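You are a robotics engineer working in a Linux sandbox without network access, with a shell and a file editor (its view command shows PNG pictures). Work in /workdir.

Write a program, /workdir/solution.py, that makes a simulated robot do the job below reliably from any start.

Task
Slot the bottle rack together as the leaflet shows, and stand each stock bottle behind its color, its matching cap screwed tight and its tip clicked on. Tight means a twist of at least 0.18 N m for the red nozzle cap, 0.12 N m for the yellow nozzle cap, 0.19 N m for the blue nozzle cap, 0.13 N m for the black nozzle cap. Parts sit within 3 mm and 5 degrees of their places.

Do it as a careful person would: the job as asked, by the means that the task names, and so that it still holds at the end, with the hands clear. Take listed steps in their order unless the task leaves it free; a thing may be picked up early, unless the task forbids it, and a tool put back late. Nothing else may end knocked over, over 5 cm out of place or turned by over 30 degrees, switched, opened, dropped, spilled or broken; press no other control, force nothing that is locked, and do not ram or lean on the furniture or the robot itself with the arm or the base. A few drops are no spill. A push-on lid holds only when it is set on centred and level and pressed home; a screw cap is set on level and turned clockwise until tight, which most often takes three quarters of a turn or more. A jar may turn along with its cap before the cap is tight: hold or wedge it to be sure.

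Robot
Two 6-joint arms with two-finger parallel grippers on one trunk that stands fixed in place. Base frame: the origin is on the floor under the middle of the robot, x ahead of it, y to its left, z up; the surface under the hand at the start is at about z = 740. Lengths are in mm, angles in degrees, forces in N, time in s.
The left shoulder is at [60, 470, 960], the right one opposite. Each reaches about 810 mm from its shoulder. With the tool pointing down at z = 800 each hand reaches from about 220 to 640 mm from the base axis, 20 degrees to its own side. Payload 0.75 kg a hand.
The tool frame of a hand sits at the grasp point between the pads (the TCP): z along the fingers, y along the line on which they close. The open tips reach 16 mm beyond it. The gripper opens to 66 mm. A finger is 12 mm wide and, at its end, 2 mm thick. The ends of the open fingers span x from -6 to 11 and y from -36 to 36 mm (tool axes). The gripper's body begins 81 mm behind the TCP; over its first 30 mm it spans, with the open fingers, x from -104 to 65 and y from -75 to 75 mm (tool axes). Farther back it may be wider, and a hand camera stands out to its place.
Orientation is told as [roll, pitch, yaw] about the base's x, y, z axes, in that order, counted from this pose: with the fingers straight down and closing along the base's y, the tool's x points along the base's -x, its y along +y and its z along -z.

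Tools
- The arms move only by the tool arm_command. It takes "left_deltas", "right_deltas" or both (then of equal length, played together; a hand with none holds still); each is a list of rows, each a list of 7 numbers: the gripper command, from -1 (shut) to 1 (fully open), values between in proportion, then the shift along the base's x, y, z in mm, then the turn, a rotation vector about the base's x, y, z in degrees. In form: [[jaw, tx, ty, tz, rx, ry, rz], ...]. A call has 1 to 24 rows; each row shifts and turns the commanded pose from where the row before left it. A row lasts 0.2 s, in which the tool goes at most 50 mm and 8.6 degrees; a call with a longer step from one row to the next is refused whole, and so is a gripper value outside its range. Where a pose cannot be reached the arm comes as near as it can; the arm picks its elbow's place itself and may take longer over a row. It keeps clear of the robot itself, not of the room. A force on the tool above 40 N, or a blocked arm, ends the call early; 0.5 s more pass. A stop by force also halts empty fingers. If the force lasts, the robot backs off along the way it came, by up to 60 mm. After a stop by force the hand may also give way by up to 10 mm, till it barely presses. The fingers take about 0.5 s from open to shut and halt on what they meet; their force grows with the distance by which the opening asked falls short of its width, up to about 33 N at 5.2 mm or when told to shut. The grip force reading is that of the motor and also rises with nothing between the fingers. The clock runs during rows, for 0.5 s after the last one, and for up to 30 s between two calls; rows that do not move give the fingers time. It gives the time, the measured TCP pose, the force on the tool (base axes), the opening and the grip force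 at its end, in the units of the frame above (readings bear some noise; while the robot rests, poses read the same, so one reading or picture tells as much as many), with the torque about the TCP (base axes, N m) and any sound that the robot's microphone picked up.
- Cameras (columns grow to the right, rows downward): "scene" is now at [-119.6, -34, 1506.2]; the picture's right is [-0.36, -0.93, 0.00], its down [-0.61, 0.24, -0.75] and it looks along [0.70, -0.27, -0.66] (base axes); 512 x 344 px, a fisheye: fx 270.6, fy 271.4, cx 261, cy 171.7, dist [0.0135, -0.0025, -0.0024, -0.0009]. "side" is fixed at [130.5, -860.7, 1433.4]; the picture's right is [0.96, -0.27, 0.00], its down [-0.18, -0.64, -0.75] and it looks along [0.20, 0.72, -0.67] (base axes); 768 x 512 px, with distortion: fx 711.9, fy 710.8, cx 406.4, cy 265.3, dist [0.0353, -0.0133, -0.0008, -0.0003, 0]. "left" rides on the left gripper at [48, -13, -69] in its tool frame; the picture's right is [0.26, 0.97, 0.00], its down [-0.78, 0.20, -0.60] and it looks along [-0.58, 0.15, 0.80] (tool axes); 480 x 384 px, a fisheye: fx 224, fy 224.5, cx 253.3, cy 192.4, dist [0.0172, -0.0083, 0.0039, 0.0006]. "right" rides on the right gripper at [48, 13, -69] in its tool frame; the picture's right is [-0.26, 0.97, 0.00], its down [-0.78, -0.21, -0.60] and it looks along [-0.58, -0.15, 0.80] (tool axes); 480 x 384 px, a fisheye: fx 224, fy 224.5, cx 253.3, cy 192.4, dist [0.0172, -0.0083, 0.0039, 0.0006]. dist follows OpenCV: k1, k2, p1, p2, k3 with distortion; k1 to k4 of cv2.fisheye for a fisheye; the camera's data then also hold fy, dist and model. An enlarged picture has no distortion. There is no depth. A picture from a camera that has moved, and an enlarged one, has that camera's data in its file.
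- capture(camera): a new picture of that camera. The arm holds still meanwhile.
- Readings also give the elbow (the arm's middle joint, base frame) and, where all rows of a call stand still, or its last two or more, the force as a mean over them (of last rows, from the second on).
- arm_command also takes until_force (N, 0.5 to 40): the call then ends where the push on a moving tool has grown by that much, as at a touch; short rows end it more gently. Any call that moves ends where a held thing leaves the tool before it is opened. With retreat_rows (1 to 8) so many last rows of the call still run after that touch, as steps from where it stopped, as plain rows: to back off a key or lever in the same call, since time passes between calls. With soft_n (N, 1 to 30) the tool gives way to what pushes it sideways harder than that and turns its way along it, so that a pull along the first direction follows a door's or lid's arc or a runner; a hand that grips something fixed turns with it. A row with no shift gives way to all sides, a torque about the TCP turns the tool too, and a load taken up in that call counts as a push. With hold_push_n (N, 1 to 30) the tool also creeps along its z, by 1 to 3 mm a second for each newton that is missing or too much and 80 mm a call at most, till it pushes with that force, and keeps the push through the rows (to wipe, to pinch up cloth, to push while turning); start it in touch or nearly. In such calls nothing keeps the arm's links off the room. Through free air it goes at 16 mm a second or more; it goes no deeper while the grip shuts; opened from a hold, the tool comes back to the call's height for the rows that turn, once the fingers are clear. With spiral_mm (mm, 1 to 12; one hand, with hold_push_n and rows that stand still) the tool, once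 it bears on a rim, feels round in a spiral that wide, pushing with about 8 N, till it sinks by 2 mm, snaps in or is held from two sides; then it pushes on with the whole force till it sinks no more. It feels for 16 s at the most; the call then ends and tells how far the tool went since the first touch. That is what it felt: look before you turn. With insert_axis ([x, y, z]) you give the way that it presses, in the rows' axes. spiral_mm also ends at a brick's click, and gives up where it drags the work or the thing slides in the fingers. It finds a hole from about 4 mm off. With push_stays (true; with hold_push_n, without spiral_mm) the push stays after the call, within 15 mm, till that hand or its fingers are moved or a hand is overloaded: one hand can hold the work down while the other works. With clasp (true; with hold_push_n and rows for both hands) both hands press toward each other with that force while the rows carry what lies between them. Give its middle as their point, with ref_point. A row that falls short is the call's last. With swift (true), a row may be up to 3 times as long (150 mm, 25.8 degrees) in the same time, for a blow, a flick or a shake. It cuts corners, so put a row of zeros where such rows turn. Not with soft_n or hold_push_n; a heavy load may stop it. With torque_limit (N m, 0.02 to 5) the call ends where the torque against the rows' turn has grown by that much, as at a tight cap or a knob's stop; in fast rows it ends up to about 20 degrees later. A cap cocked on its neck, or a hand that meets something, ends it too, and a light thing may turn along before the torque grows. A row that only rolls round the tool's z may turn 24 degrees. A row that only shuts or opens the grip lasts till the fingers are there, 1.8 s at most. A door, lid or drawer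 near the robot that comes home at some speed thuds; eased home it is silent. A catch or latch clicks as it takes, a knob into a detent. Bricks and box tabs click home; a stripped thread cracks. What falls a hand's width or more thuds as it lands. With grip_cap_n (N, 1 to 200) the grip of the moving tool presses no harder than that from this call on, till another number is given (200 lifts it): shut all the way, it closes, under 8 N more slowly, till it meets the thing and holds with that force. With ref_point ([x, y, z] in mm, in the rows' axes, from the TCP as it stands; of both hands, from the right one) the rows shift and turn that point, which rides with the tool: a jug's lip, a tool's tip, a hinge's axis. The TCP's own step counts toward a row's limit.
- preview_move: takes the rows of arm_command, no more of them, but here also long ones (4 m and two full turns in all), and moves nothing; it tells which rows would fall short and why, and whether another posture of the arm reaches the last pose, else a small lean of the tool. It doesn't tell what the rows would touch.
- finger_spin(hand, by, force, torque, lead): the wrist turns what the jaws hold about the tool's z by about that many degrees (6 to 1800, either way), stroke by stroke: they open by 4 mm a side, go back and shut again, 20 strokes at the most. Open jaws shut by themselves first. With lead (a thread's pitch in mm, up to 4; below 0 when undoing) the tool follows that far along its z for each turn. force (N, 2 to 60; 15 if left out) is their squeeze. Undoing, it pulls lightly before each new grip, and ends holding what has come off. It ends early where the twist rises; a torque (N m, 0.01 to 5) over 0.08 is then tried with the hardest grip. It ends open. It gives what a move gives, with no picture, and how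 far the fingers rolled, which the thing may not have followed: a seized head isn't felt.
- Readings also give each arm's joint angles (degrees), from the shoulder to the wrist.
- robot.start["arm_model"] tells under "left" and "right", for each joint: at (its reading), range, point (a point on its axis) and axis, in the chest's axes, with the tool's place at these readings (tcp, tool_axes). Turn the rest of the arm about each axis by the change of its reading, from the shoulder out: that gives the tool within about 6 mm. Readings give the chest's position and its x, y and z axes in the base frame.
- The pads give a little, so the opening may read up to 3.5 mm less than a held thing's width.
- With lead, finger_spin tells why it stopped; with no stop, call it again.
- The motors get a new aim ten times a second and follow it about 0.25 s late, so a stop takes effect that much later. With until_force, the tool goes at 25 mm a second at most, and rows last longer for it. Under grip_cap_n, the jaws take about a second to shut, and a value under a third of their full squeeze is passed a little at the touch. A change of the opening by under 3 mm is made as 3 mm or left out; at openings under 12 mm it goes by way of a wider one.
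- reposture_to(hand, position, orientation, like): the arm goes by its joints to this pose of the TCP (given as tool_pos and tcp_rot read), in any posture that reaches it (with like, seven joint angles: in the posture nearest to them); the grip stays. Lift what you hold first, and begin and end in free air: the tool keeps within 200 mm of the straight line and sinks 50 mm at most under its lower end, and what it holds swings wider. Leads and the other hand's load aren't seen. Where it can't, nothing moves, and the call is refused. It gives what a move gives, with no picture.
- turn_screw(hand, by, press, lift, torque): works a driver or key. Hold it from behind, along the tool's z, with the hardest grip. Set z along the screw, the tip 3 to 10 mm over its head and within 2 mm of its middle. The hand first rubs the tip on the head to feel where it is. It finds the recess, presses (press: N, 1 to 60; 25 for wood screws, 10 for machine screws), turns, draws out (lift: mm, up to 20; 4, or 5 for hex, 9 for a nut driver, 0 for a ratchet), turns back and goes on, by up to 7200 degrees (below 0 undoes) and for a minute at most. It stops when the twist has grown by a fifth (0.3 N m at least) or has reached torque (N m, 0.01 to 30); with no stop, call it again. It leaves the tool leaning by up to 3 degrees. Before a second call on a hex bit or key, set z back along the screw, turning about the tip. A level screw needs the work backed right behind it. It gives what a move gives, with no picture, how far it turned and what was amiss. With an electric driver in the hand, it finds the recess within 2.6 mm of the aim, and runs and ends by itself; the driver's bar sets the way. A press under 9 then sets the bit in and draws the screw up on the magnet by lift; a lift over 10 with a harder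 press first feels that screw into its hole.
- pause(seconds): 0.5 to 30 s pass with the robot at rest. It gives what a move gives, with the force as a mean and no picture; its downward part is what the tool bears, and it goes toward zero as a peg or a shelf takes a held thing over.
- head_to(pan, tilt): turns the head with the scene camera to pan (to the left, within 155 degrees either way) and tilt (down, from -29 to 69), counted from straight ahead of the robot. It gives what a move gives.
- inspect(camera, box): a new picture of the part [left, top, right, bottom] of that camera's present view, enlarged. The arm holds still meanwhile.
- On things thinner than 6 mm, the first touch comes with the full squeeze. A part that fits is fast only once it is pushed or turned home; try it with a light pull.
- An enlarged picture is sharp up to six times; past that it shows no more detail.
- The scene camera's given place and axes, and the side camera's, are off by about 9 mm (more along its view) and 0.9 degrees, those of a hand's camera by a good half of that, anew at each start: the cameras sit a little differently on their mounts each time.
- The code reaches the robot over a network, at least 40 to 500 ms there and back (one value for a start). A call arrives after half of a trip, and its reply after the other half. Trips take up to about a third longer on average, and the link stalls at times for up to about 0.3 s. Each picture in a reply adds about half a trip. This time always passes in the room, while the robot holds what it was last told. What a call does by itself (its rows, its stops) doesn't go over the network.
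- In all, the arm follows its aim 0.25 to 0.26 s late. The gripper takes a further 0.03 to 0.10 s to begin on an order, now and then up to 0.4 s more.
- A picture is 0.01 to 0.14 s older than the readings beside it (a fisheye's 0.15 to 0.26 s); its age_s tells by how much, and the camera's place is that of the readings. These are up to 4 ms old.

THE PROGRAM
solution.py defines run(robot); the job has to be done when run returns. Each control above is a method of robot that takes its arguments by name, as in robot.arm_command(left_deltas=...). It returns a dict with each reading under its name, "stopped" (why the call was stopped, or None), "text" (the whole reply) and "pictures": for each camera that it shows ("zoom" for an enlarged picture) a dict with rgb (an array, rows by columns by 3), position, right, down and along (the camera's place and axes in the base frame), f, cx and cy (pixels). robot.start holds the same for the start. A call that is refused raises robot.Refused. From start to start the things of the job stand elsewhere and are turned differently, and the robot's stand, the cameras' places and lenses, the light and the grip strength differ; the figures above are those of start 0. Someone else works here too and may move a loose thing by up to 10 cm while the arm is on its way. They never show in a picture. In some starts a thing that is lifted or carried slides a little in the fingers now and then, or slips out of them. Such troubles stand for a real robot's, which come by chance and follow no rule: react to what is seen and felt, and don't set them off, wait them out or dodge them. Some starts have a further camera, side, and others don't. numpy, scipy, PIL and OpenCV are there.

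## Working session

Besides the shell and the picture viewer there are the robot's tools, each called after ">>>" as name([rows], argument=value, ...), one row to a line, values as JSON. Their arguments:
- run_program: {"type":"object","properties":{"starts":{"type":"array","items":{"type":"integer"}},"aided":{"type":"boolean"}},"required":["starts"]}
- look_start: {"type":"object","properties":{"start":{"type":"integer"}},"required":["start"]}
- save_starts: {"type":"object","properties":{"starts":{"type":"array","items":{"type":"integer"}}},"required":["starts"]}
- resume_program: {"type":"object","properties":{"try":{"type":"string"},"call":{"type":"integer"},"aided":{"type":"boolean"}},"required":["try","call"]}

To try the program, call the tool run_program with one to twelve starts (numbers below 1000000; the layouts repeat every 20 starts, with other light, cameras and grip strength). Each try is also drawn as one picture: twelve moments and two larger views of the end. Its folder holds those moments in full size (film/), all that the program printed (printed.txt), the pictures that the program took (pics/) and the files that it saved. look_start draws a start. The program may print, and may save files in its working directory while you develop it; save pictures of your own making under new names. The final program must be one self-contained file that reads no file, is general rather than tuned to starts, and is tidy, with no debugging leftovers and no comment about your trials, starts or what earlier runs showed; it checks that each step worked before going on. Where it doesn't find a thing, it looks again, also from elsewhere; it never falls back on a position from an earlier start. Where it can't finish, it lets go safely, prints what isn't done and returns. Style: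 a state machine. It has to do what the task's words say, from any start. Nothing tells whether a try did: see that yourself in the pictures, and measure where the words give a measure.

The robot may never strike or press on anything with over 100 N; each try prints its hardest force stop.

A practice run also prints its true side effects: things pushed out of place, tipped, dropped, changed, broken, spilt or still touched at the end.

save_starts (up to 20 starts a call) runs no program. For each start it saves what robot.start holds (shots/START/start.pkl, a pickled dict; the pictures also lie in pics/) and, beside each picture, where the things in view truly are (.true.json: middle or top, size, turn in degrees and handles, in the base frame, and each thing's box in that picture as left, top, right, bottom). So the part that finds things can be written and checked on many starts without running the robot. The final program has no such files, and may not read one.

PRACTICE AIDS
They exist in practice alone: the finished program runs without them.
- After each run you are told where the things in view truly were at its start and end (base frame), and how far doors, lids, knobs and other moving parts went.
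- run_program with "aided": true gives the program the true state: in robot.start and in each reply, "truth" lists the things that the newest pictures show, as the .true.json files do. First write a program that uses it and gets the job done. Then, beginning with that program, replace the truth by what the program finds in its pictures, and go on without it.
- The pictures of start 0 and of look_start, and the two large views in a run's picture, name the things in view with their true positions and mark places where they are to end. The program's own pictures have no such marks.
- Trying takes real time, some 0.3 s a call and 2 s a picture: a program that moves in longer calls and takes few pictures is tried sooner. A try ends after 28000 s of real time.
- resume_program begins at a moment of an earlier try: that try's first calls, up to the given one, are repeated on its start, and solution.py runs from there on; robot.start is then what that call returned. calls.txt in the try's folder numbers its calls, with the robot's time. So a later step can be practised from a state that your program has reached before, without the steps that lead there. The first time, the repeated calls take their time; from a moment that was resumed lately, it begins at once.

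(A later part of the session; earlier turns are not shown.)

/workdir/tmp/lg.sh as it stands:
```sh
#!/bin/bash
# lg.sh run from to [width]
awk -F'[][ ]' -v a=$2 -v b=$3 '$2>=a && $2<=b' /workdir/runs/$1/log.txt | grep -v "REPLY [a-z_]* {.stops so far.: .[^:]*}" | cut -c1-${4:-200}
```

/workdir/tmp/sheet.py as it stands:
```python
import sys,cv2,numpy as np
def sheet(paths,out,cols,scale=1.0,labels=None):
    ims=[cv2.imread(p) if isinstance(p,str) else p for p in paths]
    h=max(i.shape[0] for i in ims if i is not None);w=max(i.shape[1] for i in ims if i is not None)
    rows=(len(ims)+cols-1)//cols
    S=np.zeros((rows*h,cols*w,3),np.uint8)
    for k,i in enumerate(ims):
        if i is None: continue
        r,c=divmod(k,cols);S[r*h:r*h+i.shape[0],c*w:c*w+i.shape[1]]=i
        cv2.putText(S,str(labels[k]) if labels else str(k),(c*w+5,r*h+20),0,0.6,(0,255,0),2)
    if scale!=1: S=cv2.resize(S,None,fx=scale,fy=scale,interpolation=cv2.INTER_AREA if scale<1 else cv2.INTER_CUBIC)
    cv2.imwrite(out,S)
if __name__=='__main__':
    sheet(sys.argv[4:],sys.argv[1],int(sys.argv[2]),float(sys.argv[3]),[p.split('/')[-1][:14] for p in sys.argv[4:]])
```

```bash
cd /workdir; for r in runs/034*; do echo "${r:14} $(grep 'spot rail' $r/log.txt | sed 's/.*rail//' | tr '\n' ' ') $(grep -A2 'EXAMINE slot in the rail' $r/log.txt | grep look | sed 's/.*look//') $(grep -m1 'BIAS rail' $r/log.txt | sed 's/.*rail//' | cut -c1-20) $(grep 'check rail' $r/log.txt| sed 's/.*rail//')"; done | cut -c1-240; for r in 200 208; do n=$(grep -A2 'EXAMINE slot in the rail' runs/034_start$r/log.txt | grep look | sed 's/\[\([0-9]*\) .*/\1/'); echo runs/034_start$r/o0$n.jpg; done | xargs python3 tmp/sheet.py tmp/s.png 2 0.7
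```

```text
200  [(0.56, [404.0, 363.0, 748.0], 1)]  [(0.54, [429.0, 376.0, 748.0], 1)]   rail 0.70/129 [ 0.1 -0.1  0.2  0.2  0.  -0. ] [38, 33]  [-17.6  -0.1  -0.1]  [0.2 0.2 1.1] 0.4
 [0.2 0.2 1.1] 0.4
201  [(0.57, [456.0, 489.0, 748.0], 1)]  [(0.66, [456.0, 479.0, 748.0], 1)]   rail 0.69/259 [-1.3  0.3 -0.4  0.5 -0.  -0. ] [76, 74]  [ 0.7  0.2 -1.1] [   [-0.1  0.4  0.6] 0.9
 [-0.1  0.4  0.6] 0.9
203  [(0.54, [373.0, 480.0, 748.0], 1)]  [(0.58, [379.0, 477.0, 748.0], 1)]   rail 0.62/287 [ 0.6 -0.1  0.1  0.2  0.  -0. ] [63, 64]  [-0.3  0.2  0.3] [   [-0.  -0.2  2.5] 0.6
 [-0.4 -0.4 -0.1] 0.1
204  [(0.62, [597.0, 545.0, 748.0], 1)]  [(0.67, [580.0, 544.0, 748.0], 1)]   rail 0.71/235 [-0.8  0.5  0.1  0.3 -0.   0.1] [72]  [0.5 0.  0.4] [ 0.7  [-0.1  0.5  1.9] 0.8
 [-0.1  0.5  1.9] 0.8
206  [(0.53, [447.0, 513.0, 748.0], 1)]  [(0.59, [454.0, 523.0, 748.0], 1)]   rail 0.58/325 [-0.7  0.1 -0.   0.3  0.  -0.1] [57, 60]  [ 0.4  0.3 -0.2] [   [ 0.   0.5 -0.8] 0.9
 [ 0.   0.5 -0.8] 0.9
207  [(0.51, [455.0, 582.0, 748.0], 1)]  [(0.54, [447.0, 592.0, 748.0], 1)]   rail 0.58/315 [-0.7 -0.2 -0.1  0.5 -0.1 -0.1] [57, 55]  [ 0.5  0.9 -0.6] [   [-0.2  0.4  1.7] 0.3
 [-0.2  0.4  1.7] 0.3
208  [(0.47, [487.0, 425.0, 748.0], 1)]  [(0.77, [428.0, 419.0, 748.0], 1)]   rail 0.90/80 [-0.8 -0.5  0.3  0.1 -0.  -0. ] [40]   [-0.   0.4  2.2] 0.8
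 [-0.   0.4  2.2] 0.8
210  [(0.57, [414.0, 547.0, 748.0], 1)]  [(0.59, [426.0, 541.0, 748.0], 1)]   rail 0.58/302 [-0.7 -0.1 -0.2  0.1  0.1 -0. ] [54, 59]  [ 0.2 -0.2 -1.4] [-  [-0.1  0.1  1.4] 0.7
 [-0.1  0.1  1.4] 0.7
212  [(0.49, [435.0, 470.0, 748.0], 1)]  [(0.62, [436.0, 495.0, 748.0], 1)]   rail 0.62/221 [-1.2  0.2 -0.1  0.3  0.1 -0.1] [49, 52]  [ 0.1 -0.4 -1. ] [   [-0.1  0.5  0.6] 1.0
 [-0.1  0.5  0.6] 1.0
213  [(0.55, [358.0, 404.0, 748.0], 1)]  [(0.61, [375.0, 414.0, 748.0], 1)]   rail 0.64/174 [ 0.5 -0.1  0.2  0.3 -0.1 -0.1] [41, 44]  [ 0.1 -0.7 -1.2] [   [-0.   0.7  0.4] 0.9
 [-0.   0.7  0.4] 0.9
214  [(0.6, [410.0, 619.0, 748.0], 1)]  [(0.58, [413.0, 621.0, 748.0], 1)]   rail 0.65/304 [-0.   0.  -0.   0.5 -0.1 -0. ] [75, 76]  [-0.   0.2 -0.5] [   [-0.1  0.5  0.6] 0.8
 [-0.1  0.5  0.6] 0.8
217  [(0.43, [464.0, 426.0, 748.0], 1)]  [(0.61, [483.0, 432.0, 748.0], 1)]   rail 0.62/193 [ 0.2  0.   0.   0.3 -0.   0. ] [43, 48]  [0.5 0.2 0.4] [ 1.9  [-0.2  0.5  1.6] 0.8
 [-0.2  0.5  1.6] 0.8
```

View /workdir/tmp/s.png

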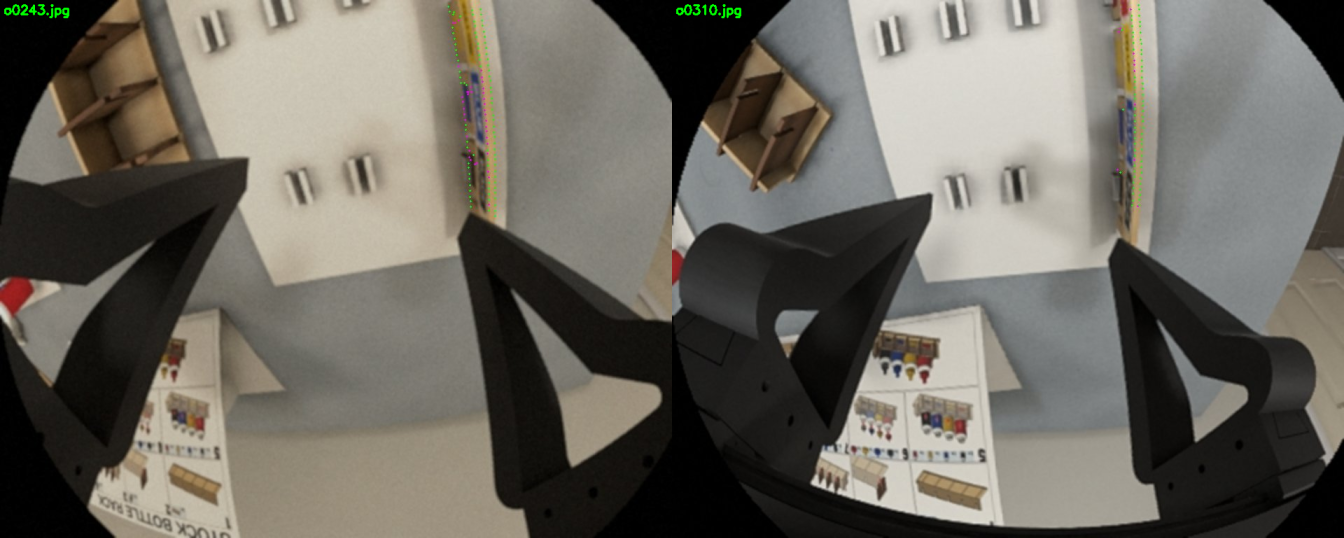

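```bash
cd /workdir && n=$(grep -m1 "RECOVER.*blue cap is not" runs/034_start203/log.txt | sed 's/\[\([0-9]*\) .*/\1/'); tmp/lg.sh 034_start203 $((n-22)) $((n+45)) 210 | grep -v "REPLY"
```

```text
[636 972] STATE FIT set the blue cap on 
[638 975]   look base 0.71/187 [0.3 0.6 0.5 0.  0.1 0.1] | blue bottle 0.77/70 [ 0.4  0.5  0.7  0.3 -0.2  0.1] | HELD 0.72/134 [-1.  -0.1 -1.2 -0.2  0.4 -0. ] [127, 122]
[638 975]   BIAS cap [ 0.9  0.9 -0.4] [ 1.9  1.4 -1.6]
[639 978]   go 14.0 [ 0.7  0.7 14.   0.2 -0.1 -0. ] [1.3, 2.4, 2.5]
[640 978]   look base 0.69/163 [-0.3 -0.5  0.   0.   0.1 -0. ] | blue bottle 0.67/55 [-0.5 -0.5  0.4  0.2 -0.1 -0. ] | HELD 0.76/131 [-1.1  0.  -1.2 -0.3  0.4 -0. ] [110, 107, 113]
[640 978]   BIAS cap [ 0.6  0.8 -0. ] [ 1.7  1.3 -1.2]
[644 983]   hover [-0.4 -0.1 13.3 -0.   0.  -0. ]
[645 985]   go 0.0 [ 0.2 -0.1  1.8 -0.  -0.4  0. ] [1.4, 2.3, 3.2]
[646 986]   go -2.5 [ 0.1  0.3  0.7  0.1 -0.4 -0.1] [2.3, 4.9, 9.1]
[650 991] STATE CHECK set the blue cap on 
[651 991]   look base 0.60/234 [ 0.1  0.4  0.5  0.1 -0.   0. ] | blue bottle 0.18/49 [1.8 2.1 0.6 0.3 0.2 0. ] | blue cap 0.10/82 [ 2.1  1.7  0.7 -0.5 -2.1  0. ] [11, 6]
[653 993]   look base 0.73/365 [-0.4 -0.4  0.8 -0.1 -0.2 -0.1] | blue bottle 0.00/37 [ 0.  -1.   0.8  0.1 -0.1 -0.1] | blue cap 0.00/49 [-0.3 -1.2  0.   0.3 -0.5 -0.1] [85, 89]
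[655 997]   look base 0.76/346 [0.3 0.6 0.3 0.1 0.  0.1] | blue bottle 0.00/42 [ 0.6 -0.6  0.3  0.4  0.1  0.1] | blue cap 0.00/47 [ 0.8 -1.3  0.3  0.5  0.2  0.1] [89, 86]
[657 1003]   look base 0.76/341 [ 0.2  0.7  0.9 -0.1 -0.3 -0.1] | blue bottle 0.05/42 [-2.3  0.8  0.9 -0.1 -1.1 -0.1] | blue cap 0.00/50 [-4.3  1.   0.8 -0.2 -1.6 -0.1] [88, 84]
[657 1003] STATE RECOVER set the blue cap on the blue cap is not where it was
[662 1009]   look base 0.81/365 [-0.4 -1.8  1.  -0.3 -0.   0.1] | blue bottle 0.00/38 [-0.4 -2.1  1.1 -0.1 -0.   0.1] | blue cap 0.00/47 [-0.4 -1.8  1.1 -0.1  0.1  0.1] [114, 115]
[664 1013]   look base 0.80/352 [ 0.2  0.9  0.4 -0.   0.   0.2] | blue bottle 0.00/42 [0.3 0.1 0.4 0.2 0.1 0.2] | blue cap 0.00/46 [ 0.4 -0.3  0.4  0.1  0.1  0.2] [104, 107]
[666 1019]   look base 0.78/340 [-0.5 -0.1  0.5 -0.1 -0.2 -0.4] | blue bottle 0.00/42 [-2.4  0.5  0.3 -0.3 -0.8 -0.4] | blue cap 0.00/45 [-3.9  1.1 -0.  -0.5 -1.1 -0.4] [95, 99]
[666 1019] STATE CHOOSE  
[666 1019] STATE FIND set the blue cap on 
[668 1023] spot blue cap [(0.42, [396.0, -146.0, 756.0], 0)]
[670 1028] spot blue cap [(0.57, [338.0, -79.0, 756.0], 0)]
[670 1028] STATE EXAMINE set the blue cap on 
[672 1032] spot blue cap [(0.3, [352.0, -65.0, 756.0], 0)]
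[674 1036] spot blue cap [(0.36, [350.0, -61.0, 756.0], 0)]
[676 1042] spot blue cap [(0.39, [362.0, -42.0, 756.0], 0)]
[676 1042] STATE RECOVER set the blue cap on the blue cap is not where it was
[679 1046] STATE CHOOSE  
[679 1046] STATE FIND set the blue cap on 
[681 1049] spot blue cap [(0.47, [394.0, -122.0, 756.0], 0)]
[681 1049] STATE EXAMINE set the blue cap on 
[683 1052] spot blue cap [(0.81, [394.0, -122.0, 756.0], 0)]
[684 1052]   look blue cap 0.84/68 [ 0.   0.2  0.7  0.3  0.2 -0. ] [30]
[684 1052] STATE TAKE set the blue cap on 
[684 1052] plan blue cap 0 right 16.9 32.4 [29. 46. 88. 46. 61. 54.] [ 78.  53.  57. -48.  91. 114.] 50
[686 1056]   look blue cap 0.81/77 [-0.5  0.3  0.5  0.4  0.3  0.9] [31]
[688 1058]   look blue cap 0.72/102 [-0.1 -0.5  1.9  0.7  0.5  1. ] [32]
[692 1063]   shut blue cap 31.6 24.8
[694 1066] STATE FIT set the blue cap on 
[696 1071]   look base 0.08/26 [-9.2 23.1 -0.1 -0.2  0.  -4.8] | blue bottle 0.04/55 [-10.   25.9  -0.   -0.6   0.1  -4.8] | HELD 0.08/116 [ 0.5 -0.2  0.3  0.  -0.6 -0. ] [-89, -66, -54]
[696 1071] STATE RECOVER set the blue cap on the base is not where it was
[698 1075] STATE PUT_ASIDE set the blue cap on 
[699 1075]   look  | HELD 0.14/124 [-0.4  0.1 -0.7  0.   0.2 -0.1] [-33, -27]
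```

```bash
cd /workdir && n=$(grep -m1 "RECOVER.*blue bottle is not" runs/034_start217/log.txt | sed 's/\[\([0-9]*\) .*/\1/'); tmp/lg.sh 034_start217 $((n-22)) $((n+22)) 230 | grep -v "REPLY"
```

```text
[1077 1774]   look base 0.73/235 [ 0.1 -0.4  0.8  0.  -0.3  0. ] | yellow bottle 0.75/45 [ 0.4  0.   1.3 -0.1 -0.4  0. ] | yellow cap 0.70/56 [-0.5  0.3  1.4 -0.2 -0.4  0. ] | yellow tip 0.77/31 [-0.8  0.5  1.7 -0.4 -0.3  0. ] [11
[1077 1774] inspect yellow [ 0.1  0.9 -0. ]
[1077 1774]   TRUE yellow [0.7 0.1 0. ]
[1079 1779]   look base 0.75/213 [ 0.2  0.3  0.4 -0.  -0.2 -0.1] | blue bottle 0.68/38 [ 0.8  0.1  0.6 -0.2 -0.5 -0.1] | blue cap 0.77/83 [-0.   0.5  0.7 -0.3 -0.8 -0.1] [115, 117]
[1080 1779]   look base 0.73/213 [ 0.2 -0.3  0.7 -0.1 -0.2 -0. ] | blue bottle 0.66/42 [ 0.2 -0.3  0.9 -0.2 -0.5 -0. ] | blue cap 0.83/58 [-0.8  0.3  1.  -0.3 -0.7 -0. ] | blue tip 0.78/32 [-1.2  0.4  1.2 -0.5 -0.6 -0. ] [118, 118
[1080 1779] inspect blue [ 2.1  2.2 -0. ]
[1080 1779]   TRUE blue [1.9 1.6 0. ]
[1080 1779] STATE CENTRE click the black tip on 
[1082 1784]   look base 0.72/170 [-0.7  0.7  0.6  0.1 -0.2  0. ] | blue bottle 0.63/38 [-0.9  0.   1.1 -0.4 -0.5  0. ] | blue cap 0.86/118 [-1.7  0.6  1.4 -1.2 -0.6  0. ] [116, 114]
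[1090 1794]   shut blue cap 31.5 33.6
[1097 1804] STATE INSPECT click the black tip on 
[1099 1805]   look base 0.68/206 [ 0.4 -0.1  0.4  0.  -0.2 -0. ] | blue bottle 0.15/46 [ 1.3  2.9  0.5 -1.3 -0.8 -0. ] | blue cap 0.06/82 [-0.3  5.3  0.8 -1.5 -1.1 -0. ] [18, 10]
[1099 1805] STATE RECOVER click the black tip on the blue bottle is not where it was
[1104 1815]   look base 0.67/380 [-0.2  0.8  0.3 -0.3 -0.5  0.1] | blue bottle 0.07/135 [-1.7 -0.2  0.3  0.3 -1.2  0.1] [57, 56]
[1106 1820]   look base 0.73/297 [ 1.  -1.6  0.5  0.  -0.4 -0.1] | blue bottle 0.00/117 [ 0.8 -1.4  0.3  0.  -0.3 -0.1] [52, 43]
[1109 1829]   look base 0.64/327 [-1.2  1.2 -0.3  0.2  0.1  0. ] | blue bottle 0.00/114 [-1.1  1.2 -0.3  0.3  0.2  0. ] [31, 26]
[1109 1829] STATE CHOOSE  
[1109 1829] STATE FIND stand the blue bottle in the rack 
[1111 1833] spot blue bottle [(0.4, [375.0, 129.0, 764.0], 0)]
[1111 1833] STATE EXAMINE stand the blue bottle in the rack 
[1113 1836] spot blue bottle [(0.5, [299.0, 130.0, 764.0], 0)]
[1114 1836]   look blue bottle 0.30/103 [-1.3 -0.1  2.2 -0.2 -0.2  0.1] [-10, -13, -8]
[1116 1841] spot blue bottle [(0.42, [291.0, 128.0, 764.0], 0)]
[1117 1841]   look blue bottle 0.20/114 [ 0.7  1.  -0.1  0.   0.  -2.5] [-23, -35, -23]
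[1119 1848] spot blue bottle [(0.47, [307.0, 130.0, 764.0], 0)]
[1120 1848]   look blue bottle 0.32/104 [-0.4  0.3 -1.4  0.2  0.1  0.1] [-9, -10, -21]
[1120 1848] STATE RECOVER stand the blue bottle in the rack the blue bottle is not where it was
```

```bash
cd /workdir && python3 tmp/sheet.py tmp/s.png 2 0.6 runs/034_start203/o0640.jpg runs/034_start203/o0651.jpg runs/034_start217/o1082.jpg runs/034_start217/o1099.jpg; sed -n '644,652p' runs/034_start203/calls.txt | cut -c1-150;  sed -n '1089,1100p' runs/034_start217/calls.txt | cut -c1-150; tmp/lg.sh 034_start203 644 651 | grep REPLY;  tmp/lg.sh 034_start217 1083 1099 | grep REPLY
```

```text
644 983.4 s arm_command
645 985.2 s arm_command
646 986.2 s arm_command
647 987.2 s arm_command
648 988.2 s arm_command
649 989.6 s arm_command
650 990.8 s arm_command
651 990.9 s capture
652 993.3 s arm_command
1089 1793.0 s arm_command
1090 1794.2 s arm_command
1091 1795.8 s arm_command
1092 1796.8 s arm_command
1093 1798.1 s arm_command
1094 1799.3 s arm_command
1095 1800.5 s arm_command
1096 1802.1 s arm_command
1097 1803.5 s arm_command
1098 1804.9 s arm_command
1099 1805.2 s capture
1100 1807.7 s arm_command
```

View /workdir/tmp/s.png

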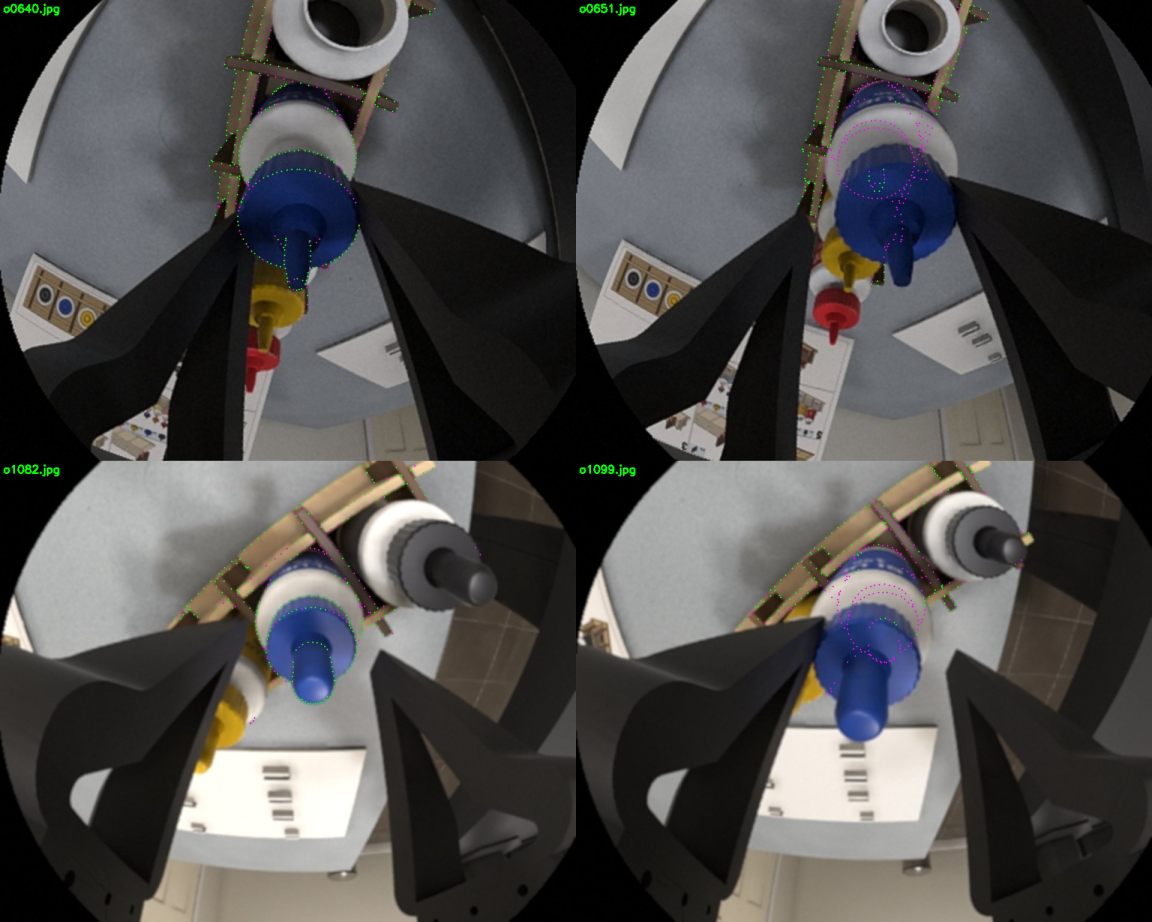

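```bash
cd /workdir && python3 tmp/sheet.py tmp/s.png 3 0.5 runs/034_start203/o0653.jpg runs/034_start203/o0657.jpg runs/034_start203/o0666.jpg runs/034_start217/o1104.jpg runs/034_start217/o1106.jpg runs/034_start217/o1109.jpg; grep -h "thud" runs/034_start203/log.txt runs/034_start217/log.txt | grep REPLY; grep "plan blue cap" runs/034_start203/log.txt | head -1; for r in 206 212; do n=$(grep -m1 "RECOVER.*is not where" runs/034_start$r/log.txt | sed 's/\[\([0-9]*\) .*/\1/'); tmp/lg.sh 034_start$r $((n-3)) $((n+7)) 170 | grep -v "REPLY"; done
```

```text
[628 960] plan blue cap 0 right 0.3 32.4 [ 42.  28. 113.  -2.  40.  -4.] [61. 42. 62. -1. 77. -1.] 0
[488 788]   look black cap 0.06/63 [-2.8  5.5 -0.1  0.   0.  -0. ] [-21, -25]
[488 788] STATE RECOVER set the black cap on the black cap is not where it was
[491 793] STATE CHOOSE  
[491 793] STATE FIND set the black cap on 
[493 797] spot black cap [(0.68, [395.0, -146.0, 748.0], 1)]
[493 797] STATE EXAMINE set the black cap on 
[495 800] spot black cap [(0.73, [395.0, -145.0, 748.0], 1)]
[1039 1892] STATE INSPECT click the black tip on 
[1041 1893]   look base 0.82/278 [-0.3  0.5  0.2  0.5  0.1 -0.1] | blue bottle 0.06/33 [-0.8 -1.5  0.4  1.2  0.2 -0.1] | blue cap 0.09/76 [-0.4 -3.7  0.4  1.2  0.4 -0.1] 
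[1041 1893] STATE RECOVER click the black tip on the blue bottle is not where it was
[1046 1904]   look base 0.78/270 [ 0.6 -0.3  0.8 -0.2  0.1  0. ] | blue bottle 0.76/111 [-0.2  0.6  1.6  0.5  0.4  0. ] [142]
[1046 1904] STATE CHOOSE  
[1046 1904] STATE INSPECT click the black tip on 
[1048 1909]   look base 0.85/276 [-0.6  0.4  0.2  0.4  0.1  0.1] | blue bottle 0.61/36 [ 0.3 -1.   0.7 -0.   0.1  0.1] | blue cap 0.86/77 [ 0.4 -0.9  0.9 -0.6 -0.1  0.1] 
```

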